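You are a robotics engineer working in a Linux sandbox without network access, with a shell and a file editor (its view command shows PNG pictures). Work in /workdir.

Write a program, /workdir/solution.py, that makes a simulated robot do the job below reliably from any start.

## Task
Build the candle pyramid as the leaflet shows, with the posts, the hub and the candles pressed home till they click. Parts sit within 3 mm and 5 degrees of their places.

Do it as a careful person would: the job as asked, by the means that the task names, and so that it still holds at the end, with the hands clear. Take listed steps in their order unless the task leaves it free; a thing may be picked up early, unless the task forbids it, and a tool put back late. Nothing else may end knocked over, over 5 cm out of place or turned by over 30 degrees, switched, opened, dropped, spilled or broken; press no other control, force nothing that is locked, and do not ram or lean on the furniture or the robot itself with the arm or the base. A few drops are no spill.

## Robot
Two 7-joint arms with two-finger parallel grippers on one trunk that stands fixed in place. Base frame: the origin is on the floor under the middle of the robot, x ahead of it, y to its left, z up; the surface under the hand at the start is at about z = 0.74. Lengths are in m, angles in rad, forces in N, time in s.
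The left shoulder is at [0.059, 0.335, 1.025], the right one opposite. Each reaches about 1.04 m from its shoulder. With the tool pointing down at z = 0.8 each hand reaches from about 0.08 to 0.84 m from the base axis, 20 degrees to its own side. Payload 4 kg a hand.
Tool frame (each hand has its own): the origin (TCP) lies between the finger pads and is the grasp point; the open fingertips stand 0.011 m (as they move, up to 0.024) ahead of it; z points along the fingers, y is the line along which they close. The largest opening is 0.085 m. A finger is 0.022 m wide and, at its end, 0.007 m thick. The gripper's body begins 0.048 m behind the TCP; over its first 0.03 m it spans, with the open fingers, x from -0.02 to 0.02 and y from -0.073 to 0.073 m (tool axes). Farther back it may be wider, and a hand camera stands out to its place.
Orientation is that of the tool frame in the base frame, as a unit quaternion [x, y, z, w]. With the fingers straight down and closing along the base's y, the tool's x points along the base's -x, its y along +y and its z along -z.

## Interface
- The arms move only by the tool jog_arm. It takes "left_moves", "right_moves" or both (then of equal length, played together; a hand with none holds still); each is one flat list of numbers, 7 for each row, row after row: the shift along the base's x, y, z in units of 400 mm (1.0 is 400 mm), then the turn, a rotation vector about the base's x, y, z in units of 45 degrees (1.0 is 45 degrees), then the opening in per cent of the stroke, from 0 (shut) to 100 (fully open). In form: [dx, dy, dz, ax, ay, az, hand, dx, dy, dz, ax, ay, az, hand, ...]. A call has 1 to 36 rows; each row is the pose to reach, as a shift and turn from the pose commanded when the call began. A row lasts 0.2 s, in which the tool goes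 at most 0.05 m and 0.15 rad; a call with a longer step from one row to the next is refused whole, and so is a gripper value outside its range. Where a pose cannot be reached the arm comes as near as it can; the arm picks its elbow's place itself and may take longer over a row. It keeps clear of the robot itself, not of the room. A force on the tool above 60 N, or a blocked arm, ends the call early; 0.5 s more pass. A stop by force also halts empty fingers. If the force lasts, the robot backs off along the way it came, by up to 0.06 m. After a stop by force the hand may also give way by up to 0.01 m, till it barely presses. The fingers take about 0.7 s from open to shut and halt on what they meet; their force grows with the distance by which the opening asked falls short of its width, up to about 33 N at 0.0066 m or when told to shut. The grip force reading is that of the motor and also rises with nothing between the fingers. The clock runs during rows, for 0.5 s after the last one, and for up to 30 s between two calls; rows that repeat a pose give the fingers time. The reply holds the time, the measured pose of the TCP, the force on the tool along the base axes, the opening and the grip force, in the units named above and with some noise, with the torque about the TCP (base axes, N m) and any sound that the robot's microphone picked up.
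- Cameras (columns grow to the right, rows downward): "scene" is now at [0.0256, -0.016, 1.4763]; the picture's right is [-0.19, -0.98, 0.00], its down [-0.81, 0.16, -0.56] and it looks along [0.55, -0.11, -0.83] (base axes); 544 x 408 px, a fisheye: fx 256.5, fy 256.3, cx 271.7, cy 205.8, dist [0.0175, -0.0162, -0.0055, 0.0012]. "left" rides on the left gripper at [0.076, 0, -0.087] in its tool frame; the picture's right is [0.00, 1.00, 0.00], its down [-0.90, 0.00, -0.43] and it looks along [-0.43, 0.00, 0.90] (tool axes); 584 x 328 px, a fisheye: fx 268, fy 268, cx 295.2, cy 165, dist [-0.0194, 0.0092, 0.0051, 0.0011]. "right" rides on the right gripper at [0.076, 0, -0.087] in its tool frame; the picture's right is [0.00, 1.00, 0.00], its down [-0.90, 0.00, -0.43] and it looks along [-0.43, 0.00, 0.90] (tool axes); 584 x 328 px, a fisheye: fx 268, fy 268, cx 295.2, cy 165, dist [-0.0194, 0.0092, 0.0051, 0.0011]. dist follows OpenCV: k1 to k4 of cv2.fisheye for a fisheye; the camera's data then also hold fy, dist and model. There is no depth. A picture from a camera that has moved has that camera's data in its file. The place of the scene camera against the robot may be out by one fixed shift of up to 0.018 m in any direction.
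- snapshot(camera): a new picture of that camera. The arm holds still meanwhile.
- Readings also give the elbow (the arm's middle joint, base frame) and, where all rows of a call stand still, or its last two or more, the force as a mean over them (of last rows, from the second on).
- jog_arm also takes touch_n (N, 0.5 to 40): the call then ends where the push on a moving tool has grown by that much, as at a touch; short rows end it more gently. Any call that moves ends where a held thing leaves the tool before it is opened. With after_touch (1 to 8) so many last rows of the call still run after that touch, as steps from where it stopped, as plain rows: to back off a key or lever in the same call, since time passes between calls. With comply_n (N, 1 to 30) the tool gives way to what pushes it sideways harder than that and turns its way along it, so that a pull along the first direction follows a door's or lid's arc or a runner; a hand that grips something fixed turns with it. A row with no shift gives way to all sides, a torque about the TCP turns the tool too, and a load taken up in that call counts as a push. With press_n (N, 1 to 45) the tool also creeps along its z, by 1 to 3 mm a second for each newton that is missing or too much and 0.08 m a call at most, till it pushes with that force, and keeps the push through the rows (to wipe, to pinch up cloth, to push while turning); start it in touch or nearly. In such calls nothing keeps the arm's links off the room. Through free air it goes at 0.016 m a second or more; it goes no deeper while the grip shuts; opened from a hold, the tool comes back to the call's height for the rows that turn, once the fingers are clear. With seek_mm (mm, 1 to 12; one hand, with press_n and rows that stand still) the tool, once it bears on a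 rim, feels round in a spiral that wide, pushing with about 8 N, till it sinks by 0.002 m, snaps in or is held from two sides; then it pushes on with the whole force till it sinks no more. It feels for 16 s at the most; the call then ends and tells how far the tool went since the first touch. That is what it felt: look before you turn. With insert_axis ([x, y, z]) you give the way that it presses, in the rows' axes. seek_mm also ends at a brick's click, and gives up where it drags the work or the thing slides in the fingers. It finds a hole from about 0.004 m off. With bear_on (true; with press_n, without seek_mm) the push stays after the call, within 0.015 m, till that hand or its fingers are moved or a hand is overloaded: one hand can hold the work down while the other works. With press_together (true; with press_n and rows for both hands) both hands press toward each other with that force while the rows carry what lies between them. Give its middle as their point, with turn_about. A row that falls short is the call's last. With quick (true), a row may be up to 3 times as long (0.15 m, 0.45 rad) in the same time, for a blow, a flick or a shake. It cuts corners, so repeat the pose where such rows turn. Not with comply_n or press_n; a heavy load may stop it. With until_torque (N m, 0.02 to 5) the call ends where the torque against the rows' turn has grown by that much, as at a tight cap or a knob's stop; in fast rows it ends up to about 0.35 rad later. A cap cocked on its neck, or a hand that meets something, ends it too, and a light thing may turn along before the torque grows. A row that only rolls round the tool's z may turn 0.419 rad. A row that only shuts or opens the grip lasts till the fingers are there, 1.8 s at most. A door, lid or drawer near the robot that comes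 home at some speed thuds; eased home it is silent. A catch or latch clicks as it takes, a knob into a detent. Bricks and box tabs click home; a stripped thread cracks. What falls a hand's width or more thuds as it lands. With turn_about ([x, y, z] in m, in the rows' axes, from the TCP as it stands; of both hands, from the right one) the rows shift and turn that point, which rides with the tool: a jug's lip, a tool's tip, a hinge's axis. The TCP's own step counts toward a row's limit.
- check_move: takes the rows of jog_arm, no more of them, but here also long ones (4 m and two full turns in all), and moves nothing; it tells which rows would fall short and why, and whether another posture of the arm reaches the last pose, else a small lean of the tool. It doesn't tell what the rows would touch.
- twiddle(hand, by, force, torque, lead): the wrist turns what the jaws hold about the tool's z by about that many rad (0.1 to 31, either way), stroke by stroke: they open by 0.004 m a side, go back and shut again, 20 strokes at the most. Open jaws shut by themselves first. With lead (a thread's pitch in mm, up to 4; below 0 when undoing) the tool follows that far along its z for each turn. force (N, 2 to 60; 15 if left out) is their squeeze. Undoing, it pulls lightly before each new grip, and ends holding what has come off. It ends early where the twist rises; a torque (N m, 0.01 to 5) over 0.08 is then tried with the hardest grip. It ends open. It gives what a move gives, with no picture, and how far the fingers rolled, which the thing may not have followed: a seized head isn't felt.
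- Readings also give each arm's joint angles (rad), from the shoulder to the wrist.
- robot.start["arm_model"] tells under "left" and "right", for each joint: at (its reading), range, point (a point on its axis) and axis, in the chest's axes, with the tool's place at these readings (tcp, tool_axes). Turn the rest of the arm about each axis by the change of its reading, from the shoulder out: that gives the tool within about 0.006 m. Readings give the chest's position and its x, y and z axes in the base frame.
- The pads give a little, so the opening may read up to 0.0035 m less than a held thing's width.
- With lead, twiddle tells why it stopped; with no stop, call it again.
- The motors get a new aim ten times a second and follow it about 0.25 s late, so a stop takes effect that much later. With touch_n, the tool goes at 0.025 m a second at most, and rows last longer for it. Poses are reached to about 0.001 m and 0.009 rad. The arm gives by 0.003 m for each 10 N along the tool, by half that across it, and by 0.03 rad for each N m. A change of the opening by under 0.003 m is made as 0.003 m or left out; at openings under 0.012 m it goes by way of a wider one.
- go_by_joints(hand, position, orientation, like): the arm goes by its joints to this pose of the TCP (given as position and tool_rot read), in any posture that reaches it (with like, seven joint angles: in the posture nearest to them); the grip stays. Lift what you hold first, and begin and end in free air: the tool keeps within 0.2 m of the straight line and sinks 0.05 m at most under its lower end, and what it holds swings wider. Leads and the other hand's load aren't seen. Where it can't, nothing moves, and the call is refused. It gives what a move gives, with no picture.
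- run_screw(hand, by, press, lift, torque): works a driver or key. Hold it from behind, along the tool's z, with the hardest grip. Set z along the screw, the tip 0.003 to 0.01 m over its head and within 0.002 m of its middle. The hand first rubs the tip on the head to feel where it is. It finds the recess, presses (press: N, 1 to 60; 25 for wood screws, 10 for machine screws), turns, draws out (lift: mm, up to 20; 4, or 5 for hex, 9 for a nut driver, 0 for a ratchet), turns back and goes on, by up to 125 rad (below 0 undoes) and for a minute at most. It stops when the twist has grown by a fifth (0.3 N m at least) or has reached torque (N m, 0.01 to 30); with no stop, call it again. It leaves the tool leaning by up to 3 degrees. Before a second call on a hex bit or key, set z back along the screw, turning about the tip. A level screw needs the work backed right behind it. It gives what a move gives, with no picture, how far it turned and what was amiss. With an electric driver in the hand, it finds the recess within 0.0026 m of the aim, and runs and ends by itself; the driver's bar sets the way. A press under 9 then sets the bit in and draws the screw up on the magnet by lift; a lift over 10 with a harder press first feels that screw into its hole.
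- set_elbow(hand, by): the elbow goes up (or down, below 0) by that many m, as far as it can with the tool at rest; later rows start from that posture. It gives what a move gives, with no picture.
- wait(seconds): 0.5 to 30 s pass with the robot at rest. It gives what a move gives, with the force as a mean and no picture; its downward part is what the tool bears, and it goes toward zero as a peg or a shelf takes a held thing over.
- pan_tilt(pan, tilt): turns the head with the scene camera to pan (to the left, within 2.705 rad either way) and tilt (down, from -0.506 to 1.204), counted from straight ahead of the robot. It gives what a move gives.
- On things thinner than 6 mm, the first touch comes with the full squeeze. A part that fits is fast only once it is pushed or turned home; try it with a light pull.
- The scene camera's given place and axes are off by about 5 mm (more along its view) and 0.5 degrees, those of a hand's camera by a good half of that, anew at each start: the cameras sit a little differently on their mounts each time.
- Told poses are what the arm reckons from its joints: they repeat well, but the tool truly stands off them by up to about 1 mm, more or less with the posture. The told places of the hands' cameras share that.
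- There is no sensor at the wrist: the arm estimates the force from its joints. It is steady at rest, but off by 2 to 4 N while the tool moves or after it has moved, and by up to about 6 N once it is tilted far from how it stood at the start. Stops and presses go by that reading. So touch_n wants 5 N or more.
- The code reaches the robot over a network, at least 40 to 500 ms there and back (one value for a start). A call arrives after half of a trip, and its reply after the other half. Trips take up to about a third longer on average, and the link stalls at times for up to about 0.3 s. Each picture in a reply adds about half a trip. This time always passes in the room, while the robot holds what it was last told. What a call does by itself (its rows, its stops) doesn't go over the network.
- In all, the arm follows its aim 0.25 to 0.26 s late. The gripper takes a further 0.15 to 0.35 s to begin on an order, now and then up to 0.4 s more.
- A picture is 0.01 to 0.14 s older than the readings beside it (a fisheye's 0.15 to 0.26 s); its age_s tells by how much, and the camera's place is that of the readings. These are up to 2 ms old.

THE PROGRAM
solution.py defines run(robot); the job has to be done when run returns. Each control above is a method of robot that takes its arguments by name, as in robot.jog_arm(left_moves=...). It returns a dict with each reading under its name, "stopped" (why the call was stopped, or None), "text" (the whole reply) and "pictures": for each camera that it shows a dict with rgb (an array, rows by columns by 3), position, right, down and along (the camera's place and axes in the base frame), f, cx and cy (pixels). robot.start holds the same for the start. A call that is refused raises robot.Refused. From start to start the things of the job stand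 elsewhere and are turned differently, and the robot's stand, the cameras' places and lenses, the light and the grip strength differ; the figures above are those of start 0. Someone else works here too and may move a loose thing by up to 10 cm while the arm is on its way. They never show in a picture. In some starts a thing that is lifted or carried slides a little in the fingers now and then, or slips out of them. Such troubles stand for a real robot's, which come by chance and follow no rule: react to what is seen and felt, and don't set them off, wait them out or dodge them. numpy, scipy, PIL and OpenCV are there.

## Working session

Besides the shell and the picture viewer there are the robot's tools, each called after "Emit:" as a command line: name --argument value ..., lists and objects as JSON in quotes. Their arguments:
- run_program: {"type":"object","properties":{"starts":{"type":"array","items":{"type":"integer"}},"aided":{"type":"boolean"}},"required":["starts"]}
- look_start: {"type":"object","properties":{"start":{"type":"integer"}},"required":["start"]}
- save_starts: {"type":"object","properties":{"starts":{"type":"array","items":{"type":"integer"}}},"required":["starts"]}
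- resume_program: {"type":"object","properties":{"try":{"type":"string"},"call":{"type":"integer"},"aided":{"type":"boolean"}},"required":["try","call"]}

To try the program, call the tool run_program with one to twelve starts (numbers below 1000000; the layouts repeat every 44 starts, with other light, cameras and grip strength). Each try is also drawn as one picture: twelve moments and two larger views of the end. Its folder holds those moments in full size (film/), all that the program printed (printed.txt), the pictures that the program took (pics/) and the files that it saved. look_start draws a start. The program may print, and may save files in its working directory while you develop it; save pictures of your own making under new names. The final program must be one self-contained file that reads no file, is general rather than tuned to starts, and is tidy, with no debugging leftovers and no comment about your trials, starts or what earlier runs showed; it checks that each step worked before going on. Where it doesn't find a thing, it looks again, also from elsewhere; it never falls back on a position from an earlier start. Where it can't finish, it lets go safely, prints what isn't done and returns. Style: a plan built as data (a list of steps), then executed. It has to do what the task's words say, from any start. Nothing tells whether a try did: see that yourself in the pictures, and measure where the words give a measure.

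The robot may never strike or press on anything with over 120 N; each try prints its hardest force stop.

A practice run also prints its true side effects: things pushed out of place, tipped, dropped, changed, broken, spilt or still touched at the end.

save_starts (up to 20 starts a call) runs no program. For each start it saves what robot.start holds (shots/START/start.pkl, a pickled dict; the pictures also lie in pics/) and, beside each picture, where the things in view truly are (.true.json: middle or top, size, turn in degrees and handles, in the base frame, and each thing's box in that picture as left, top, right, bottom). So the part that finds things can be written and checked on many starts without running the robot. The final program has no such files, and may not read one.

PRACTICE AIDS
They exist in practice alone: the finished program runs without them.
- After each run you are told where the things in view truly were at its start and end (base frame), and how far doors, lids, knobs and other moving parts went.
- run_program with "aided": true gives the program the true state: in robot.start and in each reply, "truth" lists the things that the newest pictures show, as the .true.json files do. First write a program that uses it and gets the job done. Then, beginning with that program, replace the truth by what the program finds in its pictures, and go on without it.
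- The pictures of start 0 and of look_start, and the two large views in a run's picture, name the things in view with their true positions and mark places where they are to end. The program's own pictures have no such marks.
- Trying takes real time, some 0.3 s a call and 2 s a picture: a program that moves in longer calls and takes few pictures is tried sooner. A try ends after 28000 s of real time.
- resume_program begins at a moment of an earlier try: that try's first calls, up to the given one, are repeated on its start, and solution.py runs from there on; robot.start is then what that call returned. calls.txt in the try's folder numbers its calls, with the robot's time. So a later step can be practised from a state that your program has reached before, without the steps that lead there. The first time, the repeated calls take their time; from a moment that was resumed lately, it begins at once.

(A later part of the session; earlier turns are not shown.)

View /workdir/v/tr.png

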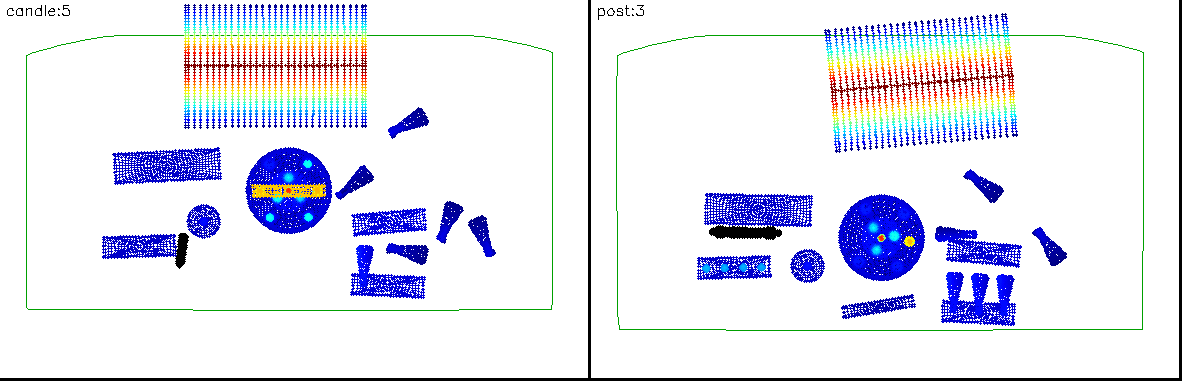

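```bash
cd /workdir/dev && python3 build.py && wc -l /workdir/solution.py src/*.py && cat build.py
```

```text
2183 lines
  2183 /workdir/solution.py
   112 src/10_frames.py
    38 src/15_dev.py
   158 src/20_shapes.py
    99 src/25_parts.py
    41 src/26_kinds.py
    36 src/27_gripper.py
    57 src/29_colours.py
    52 src/30_view.py
   170 src/40_fit.py
   157 src/50_hand.py
    91 src/60_room.py
   180 src/65_find.py
   196 src/70_scene.py
   222 src/75_grips.py
   391 src/80_work.py
   183 src/90_plan.py
  4366 total
import glob,sys,re
fs=sorted(glob.glob('/workdir/dev/src/*.py'))
s=''.join(open(f).read() for f in fs)
if len(sys.argv)>1 and sys.argv[1]=='final':
    s=''.join(l for l in s.splitlines(True) if not l.rstrip().endswith('#DEV'))
elif len(sys.argv)>1: s+=''.join(open(f).read() for f in sys.argv[1:])
s=s.rstrip('\n')+'\n'
compile(s,'solution.py','exec'); open('/workdir/solution.py','w').write(s); print(s.count('\n'),'lines')
```

```bash
cd /workdir/dev && cat src/80_work.py src/90_plan.py
```

```text
# ---------------------------------------------------------------- handling

HOVER = 20 * MM         # a part waits this far over the mouth of its seat
# How far a thing that is in place may be off: sideways, in height (both mm), in tilt and in heading (degrees).
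FOOTING = {"base": (1.5, 0.2, 0.05, 1), "spindle": (0.5, 0.5, 0.15, 5), "hub": (1.5, 1, 0.7, 8),
           "post": (0.5, 0.3, 0.5, 0.1)}
ROCKING = (0.5, 0.5, 1.5, 5)
# The parts that turn, and the angle after which they look the same.
ROTORS = {"spindle": 120 * DEG, "hub": 60 * DEG}
SPINDLE_LEAN = 3.3 * DEG    # till the beam holds it
# Where to try next when a part misses its seat, along the tool's x and y (mm).
NUDGES = [(0, 0), (0, 0), (0, 0), (1.8, 0), (-1.8, 0), (0, 1.5), (0, -1.5), (3.5, 0), (-3.5, 0)]


def close_on(scene, move):
    """Goes in from the stand-off and shuts the fingers on the part."""
    hand, goal = move.hand, move.part.pose @ move.grasp
    hand.glide(backed(goal, 0.04))
    hand.play(line(hand.pose, goal, 0.005) + [goal] * 2, touch_n=9)
    if gap(hand.pose, goal)[0] < 4 * MM:
        hand.set_grip(0)
        note("closed", move.part.name, hand.opening * 1000, "of", move.width * 1000)  #DEV
        if max(move.width - 4 * MM, 0.5 * MM) < hand.opening < move.width + 2.5 * MM:
            return
    let_go(scene, hand, move.opening)
    raise Trouble(f"the fingers missed the {move.part.name}")


def let_go(scene, hand, opening):
    """Opens the fingers and draws them back."""
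    if hand.load:
        hand.load.ride_on(None)
    hand.load = None
    hand.set_grip(opening)
    room = scene.room(hand)
    ways = [backed(hand.pose, 0.04), backed(hand.pose, 0.025), shifted(hand.pose, UP * 0.04)]
    away = max(ways, key=lambda pose: min(room.leeway(hand, pose), 3 * MM) - (not hand.reaches(pose)))
    hand.play(line(hand.pose, away, 0.015) + [away] * 2)


def take(scene, move):
    """Picks a part up, after a last look whether it is still there."""
    hand, part, before = move.hand, move.part, move.part.pose
    scene.use(hand)
    hand.grip = move.opening
    scene.travel(hand, backed(before @ move.grasp))
    fit({part: freedom(frame(part.middle), 0.5, 0.2, 0.2, 0.5)}, [hand.look()], scene.bodies, (5, 3, 2))
    report("pre", part, before); dev_truth(part)  #DEV
    if part.seen > 20 and (part.support < 0.5 or gap(before, part.pose)[0] > 3 * MM):
        raise Trouble(f"the {part.name} is not where it was")
    close_on(scene, move)
    error = inverse(hand.pose) @ part.pose @ move.grasp
    part.ride_on(hand)
    part.local = frame(error[:3, 3] * (1, 0, 1), turn_between(np.eye(4), error) * (0, 1, 0)) @ inverse(move.grasp)
    hand.load = part
    hand.glide(shifted(hand.pose, UP * LIFT), 0.01)


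def fit_load(scene, hand, views, play, changes=((0, 0),)):
    """Fits what a hand holds, which can slide and swing between the pads; changes are such starts (mm, degrees)."""
    part, pads = hand.load, hand.pose @ frame(UP * 0.016)
    deviations = np.array([play * MM, 0.4 * MM, play * MM, 0.4 * DEG, 1.3 * play * DEG, 0.5 * DEG])
    poses = [shifted(pads @ spin(swing * DEG, 1) @ inverse(pads) @ part.pose, -UP * slide * MM) for slide, swing in changes]
    best_of(part, poses, lambda: fit({part: (pads, deviations)}, views, scene.bodies, (4 * play, 3, 2)))


def look_at_load(scene, hand, doubtful=False):
    """A view past what a hand holds, which is measured in it.

    The hand's own camera hardly tells a slide from a swing, so where the part
    may have moved in the fingers the other hand looks at it too.
    """
    view, part = hand.look(), hand.load
    before = part.pose  #DEV
    fit_load(scene, hand, [view], 1.5)
    report("held", part, before)  #DEV
    steady = copy.copy(part)
    fit_load(scene, hand, [view], 1.5, product((0, 4, 9), (0, 6, -6, 14, -14)))
    doubtful |= part.merit > steady.merit + 0.12 or steady.support < 0.45
    if doubtful: report("DOUBT", part, steady.pose)  #DEV
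    vars(part).update(vars(steady))
    if doubtful:
        with suppress(Trouble):
            views = scene.pictures(scene.other(hand), part, 2, 0.22, earlier=[view])
            fit_load(scene, hand, views, 3, product((0, 7, 14), (0, 8, -8, 16, -16, 28, -28)))
            fit_load(scene, hand, [view], 0.8)
            report("SECOND", part, steady.pose)  #DEV
        scene.use(hand)
    dev_truth(part)  #DEV
    view.carried.append(Body("load", part.shape, part.pose))
    return view


def is_loose(scene, body):
    """Whether this is the spindle while no beam holds it."""
    return body.name == "spindle" and not any(beam.carrier for beam in scene.named("beam"))


def remeasure(scene, bodies, views, reaches=(10, 5, 3, 2)):
    """Fits things that are in place."""
    before = [body.pose for body in bodies]  #DEV
    freedoms = {body: freedom(body.pose, *(ROCKING if is_loose(scene, body) else FOOTING[body.name])) for body in bodies}
    fit(freedoms, views, scene.without(views[0].hand.load), reaches)
    if "track" not in [f.function for f in __import__("inspect").stack(0)]: [report("host", body, pose) for body, pose in zip(bodies, before)]  #DEV


def riders_turn(scene, rotor, riders, views):
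    """How far a rotor has turned, going by the parts on it."""
    found = []
    for angle in sorted(wrap(ROUND), key=abs):
        ghosts = [Body(rider.name, rider.shape, swung(rotor, angle) @ rider.pose) for rider in riders]
        fit({ghost: freedom(rotor.pose, 1, 1, 0.5, 5) for ghost in ghosts}, views, scene.without(*riders), (10, 5, 3, 2))
        turns = [wrap(turn_between(rider.pose, ghost.pose)[2] - angle) for rider, ghost in zip(riders, ghosts)
                 if ghost.seen > 30 and ghost.merit > 0.85]
        found.append((len(turns), angle + np.median(turns or [0])))
        if turns and len(turns) == sum(ghost.seen > 30 for ghost in ghosts):
            break
    if len(found) > 1: note("RIDERS", rotor.name, len(riders), [(n, round(a / DEG)) for n, a in found if n])  #DEV
    return max(found, key=lambda option: option[0])[1]


def track(scene, rotor, views):
    """Measures a rotor, which may have turned, or rocked to another side."""
    before, period = rotor.pose, ROTORS[rotor.name]
    riders = [body for body in scene.bodies if body.carrier is rotor and body.name not in ROTORS]
    refit = partial(remeasure, scene, [rotor], views)
    if is_loose(scene, rotor):
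        upright = placed(spin(heading(before)), before[:3, 3])
        best_of(rotor, [before] + [upright @ frame(rotvec=(*polar(SPINDLE_LEAN, way), 0)) for way in ROUND[::3]], refit)
    angles = [riders_turn(scene, rotor, riders, views)] if riders else np.arange(-period / 2, period / 2, 10 * DEG)
    best_of(rotor, [rotor.pose @ spin(angle) for angle in angles], refit)
    report("track", rotor, before)  #DEV


def turn(scene, move, rotor, angle):
    """Turns the spindle or the hub."""
    hand = move.hand
    scene.use(hand)
    hand.grip = move.opening
    scene.travel(hand, backed(move.part.pose @ move.grasp))
    remeasure(scene, [rotor], [hand.look()], (5, 3, 2))
    close_on(scene, move)
    start = move.part.pose @ move.grasp
    try:
        hand.follow([swung(rotor, part) @ start for part in np.linspace(0, angle, int(abs(angle) / 0.08) + 2)])
    finally:
        turned = spin(turn_between(start, hand.pose)[2])
        for body, pose in [(body, body.pose @ turned) for name in ROTORS for body in scene.named(name) if body.carrier]:
            body.pose = pose
        let_go(scene, hand, move.opening)
    track(scene, rotor, scene.pictures(hand, rotor, 2))


def lay_down(scene, move):
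    """Lays what a hand holds on the mat, or back where it came from."""
    hand, part = move.hand, move.part
    scene.travel(hand, shifted(move.goal @ inverse(part.local), UP * LIFT))
    look_at_load(scene, hand, was_righted(move))
    end = shifted(move.goal @ inverse(part.local), -UP * MM)
    hand.glide(shifted(end, UP * 8 * MM), 0.01)
    hand.play(line(hand.pose, end, 0.002) + [end] * 2, touch_n=6)
    let_go(scene, hand, move.width + RELEASE)
    part.lost = True


def was_righted(move):
    """Whether a move stands up a round part that had fallen; the slanting grip for that is a loose one."""
    return move.part.name in WAISTS and lean(move.origin) > lean(move.goal) + 15 * DEG


def give_up(scene, move):
    """Frees a hand of its load after a mishap."""
    hand, part = move.hand, move.part
    with suppress(Trouble):
        hand.set_grip(0)
        if hand.opening > move.width / 2:
            lay_down(scene, move._replace(goal=move.origin))
    if hand.load:
        hand.set_grip(0)
        if hand.opening > move.width / 2:
            hand.play(line(hand.pose, shifted(hand.pose, -UP * 0.25), 0.008), touch_n=6)
        part.pose = shifted(part.pose, UP * (TABLE_Z - part.points()[:, 2].min()))
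        let_go(scene, hand, move.opening)


def press_down(hand, forces, depth):
    """Pushes harder and harder till it clicks or till depth() shows that the fingers slide."""
    clicks = hand.clicks
    for force in forces:
        hand.play([hand.pose] * 5, press_n=force, insert_axis=[0, 0, -1])
        note("press", force, depth() * 1000, hand.clicks - clicks)  #DEV
        if hand.clicks > clicks or depth() < -4 * MM:
            break
    hand.play([hand.pose] * 5, press_n=3, insert_axis=[0, 0, -1])


def press_on_top(scene, part):
    """Presses a part home with the tips of the shut fingers."""
    room = Room(scene.without(part), TABLE_Z)
    top = carry(part.pose, UP * part.shape.skin[:, 2].max())
    tips = [(abs(pitch) / 5, placed(tool_down(yaw, pitch * DEG), top) @ frame((0, -3 * MM, -TIP_CLOSED)))
            for yaw, pitch in product(ROUND, (0, 6, -6, 12, -12, 20))]
    options = [(cost + hand.effort(pose, shifted(pose, UP * HOVER)), (hand, pose))
               for hand in scene.hands for cost, pose in tips]
    best = cheapest(options, lambda option: room.crowding(option[1], 0))[1]
    if best is None:
        raise Trouble(f"no hand gets at the top of the {part.name}")
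    hand, touch = best
    scene.use(hand)
    hand.set_grip(0)
    scene.travel(hand, shifted(touch, UP * HOVER))
    clicks, below = hand.clicks, shifted(touch, -UP * 5 * MM)
    touched = hand.play(line(hand.pose, below, 0.002) + [below] * 2, touch_n=6)["stopped"]
    if touched and hand.clicks == clicks:
        press_down(hand, (20, 28, 36, 45), lambda: hand.pose[2, 3] - touch[2, 3] + 2 * MM)
    part.clicked = hand.clicks > clicks or (bool(touched) and abs(hand.pose[2, 3] - touch[2, 3]) < 4 * MM)
    hand.play(line(hand.pose, shifted(touch, UP * HOVER), 0.015))
    if not part.clicked:
        part.lost = True
        raise Trouble(f"the {part.name} did not click")


def sits_on(pose, seat, name):
    """Whether a part at a pose sits in a seat; one that is still to be pressed home stands a little proud."""
    distance, angle = gap(pose, seat)
    if HOLDS[name].spins is ROUND or name == "beam":
        angle = lean(inverse(seat) @ pose)
    return distance < 4.5 * MM and angle < 7 * DEG


def is_seated(scene, part, views):
    """Whether the views show a part where it is meant to be, or do not show that place."""
    seen = Body(part.name, part.shape, part.pose)
    fit({seen: freedom(part.pose, 2, 3, 3, 3)}, views, scene.without(part), (8, 5, 3, 2))
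    report("CHECK", seen, part.pose); dev_truth(part)  #DEV
    return seen.seen < 30 or (seen.merit > 0.75 and sits_on(seen.pose, part.pose, part.name))


def looks_seated(scene, hand, part):
    """Looks from near by whether a part sits where it should."""
    views = scene.pictures(hand, part, 2)
    for rotor in (part.carrier, part):
        if rotor.name in ROTORS:
            track(scene, rotor, views)
    return is_seated(scene, part, views)


def unseat(scene, part):
    """A part is not in its seat after all; nor then is what rides on it."""
    for body in [part] + [body for body in scene.bodies if body.rides_on(part)]:
        body.ride_on(None)
        body.lost, body.slack = True, TUMBLED


def review(scene):
    """Looks at the pyramid from all round, measures it anew and finds the parts that have left their seats."""
    base, hand = scene.base, scene.nearer(scene.base)
    for _ in range(2):
        views = scene.pictures(hand, base, 4, 0.28, base.middle + UP * 0.08)
        remeasure(scene, [base], views)
        before = base.pose
        if base.support > 0.5:
            break
        scene.seek(base, hand, 0.35, 0.15)
        base.pose = base.pose @ spin(np.pi * (abs(wrap(heading(base.pose) - heading(before))) > np.pi / 2))
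    for part in [part for name in HOLDS for part in scene.named(name)]:
        if part.carrier and part.name in ROTORS:
            track(scene, part, views)
        if part.carrier and not (is_seated(scene, part, views) or any(looks_seated(scene, h, part) for h in scene.hands)):
            note("UNSEATED", part.name)  #DEV
            unseat(scene, part)


class Fitting:
    """Brings the part that a hand holds into its seat."""

    def __init__(self, scene, step, move):
        self.scene, self.step, self.move = scene, step, move
        self.hand, self.part, self.host = move.hand, move.part, scene.named(step.host)[0]
        self.local = inverse(self.host.pose) @ move.goal
        self.guides = [self.host]

    def seat(self):
        return self.host.pose @ self.local

    def over(self, height):
        """The part's pose on its way in, so high over its seat."""
        return self.seat() @ frame(UP * height)

    def tool(self, height):
        return self.over(height) @ inverse(self.part.local)

    def height(self):
        return (inverse(self.seat()) @ self.part.pose)[2, 3]

    def reconsider(self):
        """Picks seat and heading anew if the part now sits so in the fingers that the hand has no room."""
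        hand, hover, room = self.hand, self.step.entry + HOVER, Room(self.scene.without(self.part), TABLE_Z)
        distance, angle = gap(self.part.local, inverse(self.move.grasp))
        if distance < 3 * MM and angle < 3 * DEG:
            return
        for goals in ([self.seat()], goals_of(self.scene, self.step)):
            poses = [goal @ inverse(self.part.local) for goal in goals]
            pose = best_setting(room, hand, poses, self.move.width, hover)[1]
            if pose is not None:
                self.local = inverse(self.host.pose) @ pose @ self.part.local
                return self.scene.travel(hand, self.tool(hover))
        raise Trouble(f"the {self.part.name} has slid too far in the fingers")

    def aim(self, doubtful):
        """Measures the seat and the part anew and ends just over the mouth."""
        scene, hand, entry = self.scene, self.hand, self.step.entry
        room, views = scene.room(hand), []
        high = self.tool(entry + HOVER)
        sides = [high @ frame((0, side * self.step.aside, 0)) for side in (1, -1) if self.step.aside]
        for pose in [pose for pose in sides if hand.can_follow([pose]) and room.leeway(hand, pose) > 8 * MM] or [high]:
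            hand.glide(pose)
            views.append(look_at_load(scene, hand, doubtful and not views))
        remeasure(scene, self.guides, views)
        if self.host.support < 0.3 and self.host.seen > 30:
            raise Trouble(f"the {self.host.name} is not where it was")
        self.reconsider()
        hand.glide(self.tool(entry + HOVER))
        hand.glide(self.tool(entry + 7 * MM))
        remeasure(scene, self.guides, views + [look_at_load(scene, hand)], (5, 3, 2))

    def lower(self, nudge):
        """Goes down till the part touches.  Tells whether it is in."""
        hand, entry = self.hand, self.step.entry
        aside = hand.pose[:3, :2] @ np.multiply(nudge, MM) * (1, 1, 0)
        for _ in range(2):
            hand.glide(shifted(self.tool(entry + 4 * MM), aside))
        heights = np.linspace(entry + 4 * MM, -7 * MM, min(int(entry / (2 * MM)) + 6, 36))
        hand.play([shifted(self.tool(height), aside) for height in heights], touch_n=6)
        note("TOUCH", self.part.name, nudge, diff(self.seat(), self.part.pose))  #DEV
        if hand.opening < self.move.width / 2:
            raise Trouble(f"the {self.part.name} has left the fingers")
        if self.height() < min(entry / 2, 7 * MM):
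            return True
        hand.follow([self.tool(height) for height in np.linspace(self.height(), entry + HOVER, 8)[1:]])
        return False

    def run(self):
        scene, hand, part = self.scene, self.hand, self.part
        scene.travel(hand, self.tool(self.step.entry + HOVER))
        clicks = hand.clicks
        for attempt, nudge in enumerate(NUDGES):
            self.aim(doubtful=attempt == 2 or (attempt == 0 and was_righted(self.move)))
            if self.lower(nudge):
                break
        else:
            raise Trouble(f"the {part.name} does not go into its seat")
        if self.step.clicks and hand.clicks == clicks:
            press_down(hand, (12, 17, 22, 27), self.height)
        part.pose = self.seat()
        let_go(scene, hand, self.move.width + RELEASE)
        part.clicked = hand.clicks > clicks
        part.ride_on(self.host)
        self.check()

    def check(self):
        scene, part = self.scene, self.part
        if not any(looks_seated(scene, self.hand, part) for _ in range(2)) or part.clicked != self.step.clicks:
            note("UNSEATED", part.name)  #DEV
            unseat(scene, part)


class Threading(Fitting):
    """The beam goes over the tip of the leaning spindle, draws it upright, and then goes onto the posts."""

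    def __init__(self, scene, step, move):
        super().__init__(scene, step, move)
        self.spindle, self.posts = scene.named("spindle")[0], scene.named("post")
        self.guides += [self.spindle] + self.posts

    def seat(self):
        one, other = (carry(post.pose, UP * 0.155) for post in self.posts)
        pose = super().seat()
        along = np.arctan2(other[1] - one[1], other[0] - one[0])
        return placed(spin(wrap(along - heading(pose), np.pi)) @ pose, (*(one + other)[:2] / 2, pose[2, 3]))

    def over(self, height):
        pose = super().over(height)
        rod = carry(self.spindle.pose, UP * min(pose[2, 3] + 6 * MM - self.spindle.pose[2, 3], 0.2))
        return shifted(pose, (rod - pose[:3, 3]) * (1, 1, 0) * np.interp(height, (22 * MM, 34 * MM), (0, 1)))

    def check(self):
        self.spindle.pose = placed(spin(heading(self.spindle.pose)), self.spindle.pose[:3, 3])
        super().check()


# ---------------------------------------------------------------- the plan

# A part goes into one of the seats on its host.  From entry above the seat it is in the way in; the hand looks
# from aside where the part hides the seat.
Step = namedtuple("Step", "part host seats entry aside clicks fitting")


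def step(part, host, places, z, entry, aside=0, clicks=False, fitting=Fitting):
    seats = [frame(np.append(place, z) * MM) @ spin(np.arctan2(place[1], place[0])) for place in places]
    return Step(part, host, seats, entry * MM, aside * MM, clicks, fitting)


CENTRE = [(0, 0)]
PLAN = [
    step("spindle", "base", CENTRE, 8, entry=16),
    *[step(figure, "spindle", RING_SEATS, STAGE_TOP, entry=7) for figure in ("tree", "tree", "snowman")],
    *[step("post", "base", POST_SEATS, 11, entry=13, clicks=True)] * 2,
    step("beam", "base", CENTRE, 159, entry=53, aside=35, fitting=Threading),
    *[step("candle", "base", CUP_SEATS, 25.5, entry=12.5, clicks=True)] * 4,
    step("hub", "spindle", CENTRE, 190.5, entry=13, aside=55, clicks=True),
    *[step("vane", "hub", polar(VANE_RADIUS, np.arange(6) * 60 * DEG), HUB_TOP, entry=14, aside=25)] * 6,
]


def open_steps(scene):
    """The steps of the plan that are not done."""
    seated = Counter(body.name for body in scene.bodies if body.carrier)
    return [step for i, step in enumerate(PLAN) if sum(s.part == step.part for s in PLAN[:i]) >= seated[step.part]]


def goals_of(scene, step):
    """The poses in which a step's part may end."""
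    host = scene.named(step.host)[0]
    taken = [body.pose[:3, 3] for body in scene.bodies if body.carrier is host]
    seats = [host.pose @ seat for seat in step.seats]
    return [seat @ spin(angle) for seat in seats if all(norm(seat[:3, 3] - place) > 8 * MM for place in taken)
            for angle in HOLDS[step.part].spins]


def direct_move(scene, step, parts):
    return best_move(scene, parts, HOLDS[step.part], goals_of(scene, step), step.entry + HOVER)


def helpful_turn(scene, step, parts, cost):
    """The turn of the host that makes the step easiest: a move and an angle, or None."""
    rotor, options = scene.named(step.host)[0], []
    if rotor.name not in ROTORS or len(step.seats) == 1 or cost < 5:
        return None
    pose = rotor.pose
    for angle in np.array([-120, -90, -60, -30, 30, 60, 90, 120]) * DEG:
        rotor.pose = pose @ spin(angle)
        move = direct_move(scene, step, parts)
        if move and move.cost + 1.5 + 0.5 * abs(angle) < cost:
            options.append((move.cost + 0.5 * abs(angle), angle))
    rotor.pose = pose
    for _, angle in sorted(options):
        for part in (angle, angle / 2):
            move = best_turn(scene, rotor, part)
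            if move:
                return move, part
    return None


def transfer(scene, move, deliver):
    """Takes a part and delivers it, if the hand has had a close look at it; else it takes that look."""
    part = move.part
    if move.hand not in part.witnesses:
        return scene.examine(part, move.hand)
    try:
        take(scene, move)
        deliver()
    except Trouble:
        part.lost = part.carrier in (None, move.hand)
        if move.hand.load:
            give_up(scene, move)
        raise


def detour(scene, parts):
    """Lays one of the parts down where and how it is easier to take."""
    move = best_detour(scene, parts)
    if move is None:
        for part in parts:
            part.lost = True
        raise Trouble(f"no hand gets at the {parts[0].name}")
    note("DETOUR", move.cost, move.hand.side, move.width * 1000, show(move.part.pose), show(move.goal))  #DEV
    transfer(scene, move, lambda: lay_down(scene, move))


def make_room(scene):
    """Moves a vane that the finished pyramid would keep the hands from.  Tells whether there is none."""
    base, future = scene.base, copy.copy(scene)
    future.bodies = scene.bodies + [Body("pyramid", pyramid_shape(), base.pose)]
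    for vane in scene.named("vane"):
        if norm(vane.pose[:2, 3] - base.pose[:2, 3]) < SWEEP + 0.12:
            if not vane.witnesses:
                scene.examine(vane, scene.nearer(vane))
                return False
            later, now = best_detour(future, [vane]), best_detour(scene, [vane])
            if now and (later is None or later.cost > now.cost + 5):
                detour(scene, [vane])
                return False
    return True


def advance(scene, step):
    """Does the next thing that a step needs."""
    host = scene.named(step.host)[0]
    parts = [part for part in scene.named(step.part) if part.carrier is None]
    if not parts:
        return scene.search()
    for part, goal in product(parts, goals_of(scene, step)):
        if sits_on(part.pose, goal, part.name):
            if step.clicks and not part.clicked:
                press_on_top(scene, part)
            note("SITS", part.name, diff(goal, part.pose))  #DEV
            return part.ride_on(host)
    move = direct_move(scene, step, parts)
    note("PLAN", step.part, *([move.cost, move.hand.side, show(move.part.pose @ move.grasp), show(move.goal @ move.grasp), move.opening * 1000] if move else []))  #DEV
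    turning = helpful_turn(scene, step, parts, move.cost if move else np.inf)
    if turning:
        note("TURN", turning[0].cost, turning[0].part.name, turning[1] / DEG)  #DEV
        turn(scene, turning[0], host, turning[1])
    elif move:
        transfer(scene, move, step.fitting(scene, step, move).run)
    else:
        detour(scene, parts)


def persist(scene, action):
    """Repeats an action till it tells that it is done; after each mishap things are looked at again."""
    mishaps, shaken = 0, False
    for _ in range(30):
        try:
            if shaken:
                shaken = False
                review(scene)
            while lost := [body for body in scene.bodies if body.lost]:
                scene.examine(lost[0], scene.nearer(lost[0]))
            if action():
                return
        except Trouble as trouble:
            note("TROUBLE", trouble)  #DEV
            mishaps, shaken = mishaps + 1, True
            if mishaps > 7:
                raise
    raise Trouble("it does not get on")


def next_step(scene, left):
    """Works on the first open step.  Tells whether fewer than so many are left."""
    if len(open_steps(scene)) >= left:
        advance(scene, open_steps(scene)[0])
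    return len(open_steps(scene)) < left


def build(scene):
    scene.discover()
    with suppress(Trouble):
        persist(scene, lambda: make_room(scene))
    for _ in range(3):
        for _ in PLAN:
            if left := len(open_steps(scene)):
                persist(scene, lambda: next_step(scene, left))
        persist(scene, lambda: review(scene) or True)
        dev_final()  #DEV
        if not open_steps(scene):
            return


def run(robot):
    scene = Scene(robot)
    try:
        build(scene)
    except Trouble as trouble:
        print("Stopped:", trouble)
    finally:
        dev_save()  #DEV
        for hand in scene.hands:
            with suppress(Trouble):
                scene.park(hand)
        if open_steps(scene):
            print("Not in place:", ", ".join(step.part for step in open_steps(scene)))
```

```bash
cd /workdir/dev && export OMP_NUM_THREADS=1 && (timeout 560 python3 sim.py 5 18 > /tmp/sim_a.txt 2>&1 &) ; (timeout 560 python3 sim.py 11 17 > /tmp/sim_b.txt 2>&1 &) ; cat src/10_frames.py src/15_dev.py src/26_kinds.py src/50_hand.py src/60_room.py
```

```text
"""Builds the candle pyramid of the leaflet with two arms and their hand cameras.

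Every part is found by its colours, measured by fitting its outline to the
pictures, measured again in the fingers, set or pressed into its place and
then checked.  Lengths are in metres, except where shapes are drawn (mm).
"""
import copy
import heapq
from collections import Counter, namedtuple
from contextlib import suppress
from functools import lru_cache, partial
from itertools import islice, product

import cv2
import numpy as np
from scipy.spatial import cKDTree
from scipy.spatial.transform import Rotation

MM = 0.001
DEG = np.pi / 180
UP = np.array([0.0, 0.0, 1.0])
TABLE_Z = 0.74


class Trouble(Exception):
    """A step did not go as it should."""


def ranked(options, surcharge):
    """Yields (cost, item) options by their cost with a surcharge, which is worked out only where it matters."""
    options = list(options)
    heap = sorted((cost, False, i) for i, (cost, _) in enumerate(options))
    while heap and np.isfinite(heap[0][0]):
        cost, final, i = heapq.heappop(heap)
        if final:
            yield cost, options[i][1]
        else:
            heapq.heappush(heap, (cost + surcharge(options[i][1]), True, i))


def cheapest(options, surcharge):
    return next(ranked(options, surcharge), (np.inf, None))


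# ---------------------------------------------------------------- frames

def frame(position=(0, 0, 0), rotvec=(0, 0, 0)):
    pose = np.eye(4)
    pose[:3, :3] = Rotation.from_rotvec(rotvec).as_matrix()
    pose[:3, 3] = position
    return pose


def spin(angle, axis=2):
    """A turn about one of the three axes."""
    return frame(rotvec=np.eye(3)[axis] * angle)


def inverse(pose):
    return np.linalg.inv(pose)


def carry(pose, points):
    return np.asarray(points) @ pose[:3, :3].T + pose[:3, 3]


def shifted(pose, by):
    return frame(by) @ pose


def placed(pose, position):
    return shifted(pose, np.asarray(position) - pose[:3, 3])


def turn_between(start, end):
    return Rotation.from_matrix(end[:3, :3] @ start[:3, :3].T).as_rotvec()


def gap(one, other):
    """The distance and the angle between two poses."""
    return norm(one[:3, 3] - other[:3, 3]), norm(turn_between(one, other))


def heading(pose):
    return np.arctan2(pose[1, 0], pose[0, 0])


def lean(pose):
    return np.arccos(np.clip(pose[2, 2], -1, 1))


def wrap(angle, period=2 * np.pi):
    return (angle + period / 2) % period - period / 2


def norm(vectors):
    return np.linalg.norm(vectors, axis=-1)


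def unit(vectors):
    return vectors / (norm(vectors)[..., None] + 1e-12)


def polar(radius, angle):
    return np.stack([radius * np.cos(angle), radius * np.sin(angle)], -1)


def tool_down(yaw, pitch=0.0):
    """Fingers down.  The camera looks toward yaw; pitch swings the fingertips that way."""
    return spin(yaw) @ spin(np.pi - pitch, 1)


import pickle, time  #DEV
np.set_printoptions(suppress=True, linewidth=200, precision=1)  #DEV
DEV = dict(views=[], truth=None, time=0, scene=None, out=open('notes.txt', 'w') if __name__ != 'lib' else None)  #DEV
def note(*a):  #DEV
    print(f"[{DEV['time']:.0f}]", *[f"{x:.2f}" if isinstance(x, (float, np.floating)) else x for x in a], file=DEV["out"], flush=True)  #DEV
def show(pose):  #DEV
    return f"{pose[:3, 3] * 1000}{Rotation.from_matrix(pose[:3, :3]).as_euler('ZYX', degrees=True)}"  #DEV
def diff(a, b):  #DEV
    return f"{(b[:3, 3] - a[:3, 3]) * 1000}{turn_between(a, b) / DEG}"  #DEV
def dev_move(hand, poses, options, reply):  #DEV
    DEV["time"] = reply["time"]  #DEV
    extra = [l for l in reply["text"].split("\n") if not l.startswith(("left_", "right_", "chest", "head", "time", "truth", "stopped"))]  #DEV
    note("   mv", hand.side[0], len(poses), hand.pose[:3, 3] * 1000, "err", diff(poses[-1], hand.pose), "w", hand.opening * 1000, "F", hand.force, "q", hand.joints, options or "", (reply["stopped"] or "")[:75], *[e[:300] for e in extra if "joints allow" not in e])  #DEV
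def dev_view(view, picture):  #DEV
    view.index = len(DEV["views"])  #DEV
    DEV["views"].append(dict(picture, hand=view.hand.side, tool=view.hand.pose, opening=view.hand.opening, truth=DEV["truth"], tag="", rgb=cv2.imencode(".png", picture["rgb"])[1]))  #DEV
    dev_state()  #DEV
def dev_state(tag=None):  #DEV
    v = DEV["views"][-1]  #DEV
    v["tag"] = tag or v["tag"]  #DEV
    scene = DEV["scene"]  #DEV
    if scene:  #DEV
        v["bodies"] = [(b.name, b.pose) for b in scene.bodies]  #DEV
        v["mount"] = [h.mount_error for h in scene.hands if h.side == v["hand"]][0]  #DEV
def dev_save():  #DEV
    pickle.dump(DEV["views"], open("log.pkl", "wb"))  #DEV
def report(tag, b, before):  #DEV
    note(tag, b.name, diff(before, b.pose), "sup", b.support, b.contrast, b.seen); dev_state(tag + " " + b.name)  #DEV
def dev_truth(part):  #DEV
    some = [t for t in DEV["truth"] or [] if part.name in t["name"]]  #DEV
    if some:  #DEV
        t = min(some, key=lambda t: norm(t["centre"] - part.middle))  #DEV
        if norm(t["centre"] - part.middle) < 0.04: note("TRUTH", part.name, (t["centre"] - part.middle) * 1000, "yaw", t["yaw"], round(heading(part.pose) / DEG), "tilt", t["tilt"], lean(part.pose) / DEG)  #DEV
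def dev_final():  #DEV
    T = {}  #DEV
    for v in DEV["views"][-4:]:  #DEV
        for t in v["truth"] or []: T[t["name"], *np.round(t["centre"], 2)] = f'{t["name"].split()[-1]}:{t["centre"][2] * 1000:.0f}/{t["tilt"]}'  #DEV
    note("FINAL", *sorted(T.values()))  #DEV
# ---------------------------------------------------------------- how things lie

Rest = namedtuple("Rest", "pose yaws slack")
# rests are the ways in which things of a kind are laid out, falls those in which they may land when dropped.
Kind = namedtuple("Kind", "shape count rests falls", defaults=[[]])
# How far a thing may be off a first guess: sideways, in height (both mm) and in tilt (degrees).
FLAT, RACKED, TUMBLED, PROPPED = (5, 0.3, 0.2), (5, 2, 0.7), (6, 3, 6), (30, 0.1, 0.2)


def rest(slack, z=0, pitch=0, roll=0, every=360, period=360):
    """A way to lie on the mat, and the headings to try it in."""
    pose = frame(UP * z * MM) @ spin(pitch * DEG, 1) @ spin(roll * DEG, 0)
    return Rest(pose, np.arange(0, period, every) * DEG, slack)


def tumbled(*ways, lifts=(0, 22)):
    """Ways to lie after a fall, on the mat and on top of a rack or the base."""
    return [rest(TUMBLED, z + lift, *more) for lift in lifts for z, *more in ways]


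UPRIGHT = (0,)
ON_SIDE = {"spindle": (51.7, 104.5), "post": (10, 90), "candle": (6.9, 90), "snowman": (13, 95), "tree": (13.2, 98.5)}
VANE_WAYS = [(13, 11, -30, 10), (6.3, -5.6, -77, 10), (12.8, 0, 167, 10)]
KINDS = {
    "leaflet": Kind(leaflet_shape(), 1, [Rest(np.eye(4), np.arange(-50, 51, 5) * DEG, PROPPED)]),
    "base": Kind(base_shape(), 1, [rest(FLAT, every=8, period=180)]),
    "long rack": Kind(rack_shape(250, 70, 18), 1, [rest(FLAT, every=5, period=180)]),
    "rack": Kind(rack_shape(170, 48, 21), 3, [rest(FLAT, every=6, period=180)]),
    "beam": Kind(beam_shape(), 1, [rest(FLAT, every=6, period=180)],
                 tumbled((0, 0, 0, 6, 180), (13, 0, 90, 6, 180), (12, 8, 0, 6))),
    "hub": Kind(hub_shape(), 1, [rest(FLAT)], tumbled(UPRIGHT, (11, 17, 0, 45), (33, 155, 0, 30))),
    "spindle": Kind(spindle_shape(), 1, [rest(RACKED, 3)], tumbled((*ON_SIDE["spindle"], 0, 8), (0.6, 24, 0, 15))),
    "post": Kind(post_shape(), 2, [rest(RACKED, 5)], tumbled((*ON_SIDE["post"], 0, 6), (10, 82, 0, 6), (32, 98, 0, 6))),
    "candle": Kind(candle_shape(), 4, [rest(RACKED, 4)], [rest(FLAT), *tumbled((*ON_SIDE["candle"], 0, 10))]),
    "snowman": Kind(snowman_shape(), 1, [rest(FLAT)], tumbled(UPRIGHT, (*ON_SIDE["snowman"], 0, 12))),
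    "tree": Kind(tree_shape(), 2, [rest(FLAT)], tumbled(UPRIGHT, (*ON_SIDE["tree"], 0, 12))),
    "vane": Kind(vane_shape(), 6, tumbled(*VANE_WAYS, (22, 0, 0, 10), (13.5, 2, 2, 10), lifts=[0]),
                 tumbled((12, 0, 128.5, 10), (6.7, -8, 90, 10), lifts=[0]) + tumbled(*VANE_WAYS, lifts=[22])),
}


# ---------------------------------------------------------------- arms

UPPER_ARM, FOREARM, WRIST_TO_TCP, FULL_REACH = 0.42, 0.314, 0.3095, 0.72
SHOULDER = np.array([0.059, 0.335, 0])     # the left one, from the chest
CAMERA_IN_TOOL = frame((0.075, 0, -0.086), (-0.349, -0.349, 1.542))


def wrist_of(pose):
    return pose[:3, 3] - pose[:3, 2] * WRIST_TO_TCP


def line(start, end, step=0.04, turn_step=0.12, winding=0):
    """Poses from start to end; the tool's heading makes so many extra full turns on the way."""
    def split(pose):
        tilt = np.cross(-UP, pose[:3, 2])
        tilt = unit(tilt) * np.arctan2(norm(tilt), -pose[2, 2])
        return tilt, heading(frame(rotvec=-tilt) @ pose @ spin(np.pi, 1))
    (tilt0, yaw0), (tilt1, yaw1) = split(start), split(end)
    shift, yaw = end[:3, 3] - start[:3, 3], wrap(yaw1 - yaw0) + 2 * np.pi * winding
    count = int(np.ceil(max(norm(shift) / step, (abs(yaw) + norm(tilt1 - tilt0)) / turn_step, 1)))
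    return [frame(start[:3, 3] + shift * t, tilt0 + (tilt1 - tilt0) * t) @ tool_down(yaw0 + yaw * t)
            for t in np.arange(1, count + 1) / count]


class Hand:
    """One arm with its gripper and its camera."""

    def __init__(self, robot, side):
        self.robot, self.side = robot, side
        self.sign = 1 if side == "left" else -1
        self.shoulder = robot.start["chest position"] + SHOULDER * (1, self.sign, 1)
        self.home = placed(tool_down(self.sign * 60 * DEG), (0.36, self.sign * 0.56, 1.1))
        self.mount_error = np.eye(4)
        self.grip = FULL_OPENING
        self.load = None
        self.clicks = 0
        self.stuck = False      # a joint has come to its end
        self.read(robot.start)

    def read(self, reply):
        def mine(name):
            return np.array(reply[f"{self.side}_{name}"])
        self.pose = frame(mine("position"), Rotation.from_quat(mine("tool_rot")).as_rotvec())
        self.opening, self.force = float(mine("opening")), mine("ft_force")
        self.joints, self.elbow = mine("joint angles"), mine("elbow")
        self.roll = np.pi - self.sign * self.joints[6]
        heard = reply["text"].partition("heard")[2]
        self.clicks += "snap" in heard or "click" in heard
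        return reply

    def fingers(self):
        return Body("fingers", finger_shape(round(self.opening / MM)), self.pose)

    def limbs(self):
        wrist = wrist_of(self.pose)
        toward = Rotation.align_vectors([self.elbow - wrist], [UP])[0].as_rotvec()
        return [self.fingers(), Body("wrist", wrist_shape(), self.pose), Body("arm", forearm_shape(), frame(wrist, toward))]

    def imagined(self, pose, opening, load=None):
        """This hand as it would be at another pose."""
        ghost = copy.copy(self)
        ghost.pose, ghost.roll, ghost.load = pose, self.posture(pose)[3], load
        ghost.grip = ghost.opening = opening
        return ghost

    def rows(self, poses):
        return [float(number) for pose in poses
                for number in (*(pose[:3, 3] - self.pose[:3, 3]) / 0.4, *turn_between(self.pose, pose) / (45 * DEG),
                               np.clip(100 * self.grip / FULL_OPENING, 0, 100))]

    def call(self, control, **arguments):
        try:
            return self.read(control(**arguments))
        except self.robot.Refused as refusal:
            raise Trouble(f"the {self.side} arm refused: {refusal}") from None

    def play(self, poses, **options):
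        reply = self.call(self.robot.jog_arm, **{f"{self.side}_moves": self.rows(poses)}, **options)
        dev_move(self, poses, options, reply)  #DEV
        return reply

    def follow(self, poses, **options):
        """Goes through the poses and comes to rest at the last."""
        poses = list(poses) + [poses[-1]] * 2
        while poses:
            some, poses = poses[:24], poses[24:]
            stopped = self.play(some, **options)["stopped"]
            distance, angle = gap(self.pose, some[-1])
            if stopped or distance > 6 * MM or angle > 2.5 * DEG:
                self.stuck = not stopped
                raise Trouble(f"the {self.side} hand did not get there ({stopped or 'out of reach'})")

    def glide(self, pose, step=0.02, **options):
        self.follow(line(self.pose, pose, step), **options)

        self.grip = opening
        self.play([self.pose] * 2)

    def straighten(self):
        """Rises and goes home, into the posture that the reach is reckoned for."""
        self.play(line(self.pose, placed(self.pose, (*self.pose[:2, 3], 1.13)), 0.03))
        like = [-0.64, 0.2, 0, 1.4, 0, 1.5, self.sign * (np.pi - self.posture(self.home)[3])]
        self.call(self.robot.go_by_joints, hand=self.side, position=(self.home[:3, 3] + UP * 0.03).tolist(),
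                  orientation=Rotation.from_matrix(self.home[:3, :3]).as_quat().tolist(), like=like)

    def raise_elbow(self):
        sag = self.posture(self.pose)[1][2] - self.elbow[2]
        if sag > 0.02:
            self.call(self.robot.set_elbow, hand=self.side, by=float(sag))
            note("elbow", sag, self.posture(self.pose)[1][2] - self.elbow[2])  #DEV

    def look(self):
        reply = self.robot.snapshot(camera=self.side)
        DEV["truth"] = reply.get("truth")  #DEV
        picture = reply["pictures"][self.side]
        view = View(picture, self, [self.fingers()])
        dev_view(view, picture)  #DEV
        return view

    def posture(self, pose):
        """With the elbow up: the arm's stretch, the elbow, the wrist's bend and its roll (0 to a full turn)."""
        wrist = wrist_of(pose)
        stretch, way = norm(wrist - self.shoulder), unit(wrist - self.shoulder)
        cosine = np.clip((UPPER_ARM ** 2 + stretch ** 2 - FOREARM ** 2) / (2 * UPPER_ARM * stretch), -1, 1)
        elbow = self.shoulder + UPPER_ARM * (cosine * way + np.sqrt(1 - cosine ** 2) * unit(UP - way * way[2]))
        x, y, z = unit(wrist - elbow) @ pose[:3, :3]
        return stretch, elbow, np.arccos(z), np.arctan2(-y, -x) % (2 * np.pi)

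    def strain(self, pose):
        """How near a pose is to the arm's limits; 1 or more is out of reach."""
        stretch, _, bend, roll = self.posture(pose)
        ahead = wrist_of(pose)[0] - self.shoulder[0]
        margins = ((FULL_REACH - stretch) / 0.08, (stretch - 0.31) / 0.06, (ahead - 0.05) / 0.1,
                   (1.98 - bend) / 0.25, (bend - 0.3) / 0.3, (min(roll, 2 * np.pi - roll) - 0.4) / 0.5)
        return max(1 - min(margins), 0)

    def effort(self, pose, *others):
        """A cost for working at a pose and at others close by."""
        strain = self.strain(pose) if pose[2, 2] < -0.25 else 1
        strain = max(strain, *map(self.strain, others)) if strain < 1 else 1
        if strain >= 1:
            return np.inf
        return (4 * strain ** 2 + 0.5 * np.arccos(np.clip(-pose[2, 2], -1, 1)) + norm(pose[:2, 3] - self.shoulder[:2])
                + 0.1 * abs(self.posture(pose)[3] - np.pi))

    def reaches(self, pose):
        stretch, _, bend, _ = self.posture(pose)
        return 0.29 < stretch < FULL_REACH + 8 * MM and 0.22 < bend < 2.02

    def can_follow(self, poses):
        """Whether the arm reaches the poses without winding its wrist to the stop."""
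        rolls = np.unwrap([self.roll] + [self.posture(pose)[3] for pose in [self.pose] + poses])[1:]
        wound = np.abs(rolls - np.pi)
        return wound.max() < max(np.pi - 0.3, wound[0] + 0.05) and wound[-1] < np.pi and all(map(self.reaches, poses))


# ---------------------------------------------------------------- keeping clear

@lru_cache(maxsize=None)
def hand_hull(opening_mm):
    """The planes of the hand's blocks, ten to a block and the two pads first, and its corners."""
    fingers, wrist = finger_shape(opening_mm), wrist_shape()
    blocks = fingers.blocks[0:4:2] + fingers.blocks[1:4:2] + fingers.blocks[4:] + wrist.blocks
    planes = np.vstack([np.resize(planes, (10, 4)) for planes in blocks]) * (1, 1, 1, -1)
    return planes.astype(np.float32), np.vstack([fingers.corners, wrist.corners])


class Room:
    """The things that a hand has to keep clear of."""

    def __init__(self, bodies, floor):
        points = np.vstack([body.points() for body in bodies])
        self.columns = np.ascontiguousarray(level(points, 1).T, np.float32)
        self.tree = cKDTree(points)
        self.floor = floor

    def clearance(self, pose, opening):
        """The room left at the finger pads, at the rest of the hand, and above the table."""
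        planes, corners = hand_hull(round(opening / MM))
        local = inverse(pose).astype(np.float32) @ self.columns
        near = local[:, (np.abs(local[0] - 0.01) < 0.115) & (np.abs(local[1]) < 0.1) & (local[2] < 0.05) & (local[2] > -0.39)]
        gaps = (planes @ near).reshape(len(planes) // 10, 10, -1).max(1).min(1, initial=0.05)
        return gaps[:2].min(), gaps[2:].min(), (corners @ pose[2, :3]).min() + pose[2, 3] - self.floor

    def crowding(self, pose, opening):
        """A cost for how tightly the hand stands at its work."""
        pads, rest, table = self.clearance(pose, opening)
        if pads < 1 * MM or rest < 4 * MM or table < 0.5 * MM:
            return np.inf
        return 2 * max(1 - pads / (6 * MM), 0) ** 2 + 3 * max(1 - rest / (25 * MM), 0) ** 2

    def worst(self, poses, opening):
        cost = 0
        for pose in poses:
            cost = max(cost, self.crowding(pose, opening)) if np.isfinite(cost) else cost
        return cost

    def leeway(self, hand, pose):
        """The least room left around a hand and its load."""
        least = min(self.clearance(pose, hand.grip if hand.load is None else hand.opening))
        if hand.load is None:
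            return least
        points = carry(pose @ hand.load.local, hand.load.shape.skin[::2])
        nearest = self.tree.query(points, distance_upper_bound=0.05)[0].min() - 2 * MM
        return min(least, nearest, points[:, 2].min() - self.floor)

    def route(self, hand, goal):
        """Poses that take a hand to a goal, over and around what stands in the way; None if there are none."""
        start = hand.pose
        ends = [(end, self.leeway(hand, end) - 2 * MM) for end in (start, goal)]

        def is_clear(poses):
            for pose in poses[2::3] + poses[1::3] + poses[::3]:
                allowed = [room + 0.1 * norm(pose[:2, 3] - end[:2, 3]) + 0.005 * gap(pose, end)[1] for end, room in ends]
                if self.leeway(hand, pose) < min(0.022, *allowed):
                    return False
            return True

        def exits(end):
            inward, tilt = unit((hand.shoulder - end[:3, 3]) * (1, 1, 0)), np.cross(-UP, end[:3, 2])
            across = np.cross(UP, inward)
            shifts = [0 * UP, -unit(end[:3, 2] * (1, 1, 0)) * 0.06, inward * 0.07, inward * 0.17]
            tilts = [0 * UP, -0.7 * tilt]
            if hand.posture(end)[0] > FULL_REACH - 0.06:
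                shifts += [across * 0.08, across * -0.08]
                tilts += [across * 0.2, across * 0.45]
            poses = [frame(end[:3, 3] + shift + UP * rise, tilt) @ placed(end, 0 * UP)
                     for rise, shift, tilt in product((0, 0.04, 0.09, 0.15, 0.22, 0.3), shifts, tilts)]
            return [pose for pose in poses if hand.reaches(pose) or gap(pose, end)[0] + gap(pose, end)[1] < MM]

        ups, overs = exits(start), exits(goal)
        can_leave = lru_cache(None)(lambda i: is_clear(line(start, ups[i], 0.012)))
        can_enter = lru_cache(None)(lambda j: is_clear(line(overs[j], goal, 0.012)))
        lengths = [(norm(np.diff([p[:3, 3] for p in (start, up, over, goal)], axis=0)) @ (1, 1.3, 1), i, j)
                   for i, up in enumerate(ups) for j, over in enumerate(overs)]
        for _, i, j in sorted(lengths):
            if can_leave(i) and can_enter(j):
                up, over = ups[i], overs[j]
                for winding in (0, 1, -1):
                    way = line(start, up, 0.03) + [up] + line(up, over, winding=winding) + [over] + line(over, goal, 0.03)
                    if hand.can_follow(way):
                        if is_clear(line(up, over, 0.02, 0.1, winding)):
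                            return way
                        break
        return None
```

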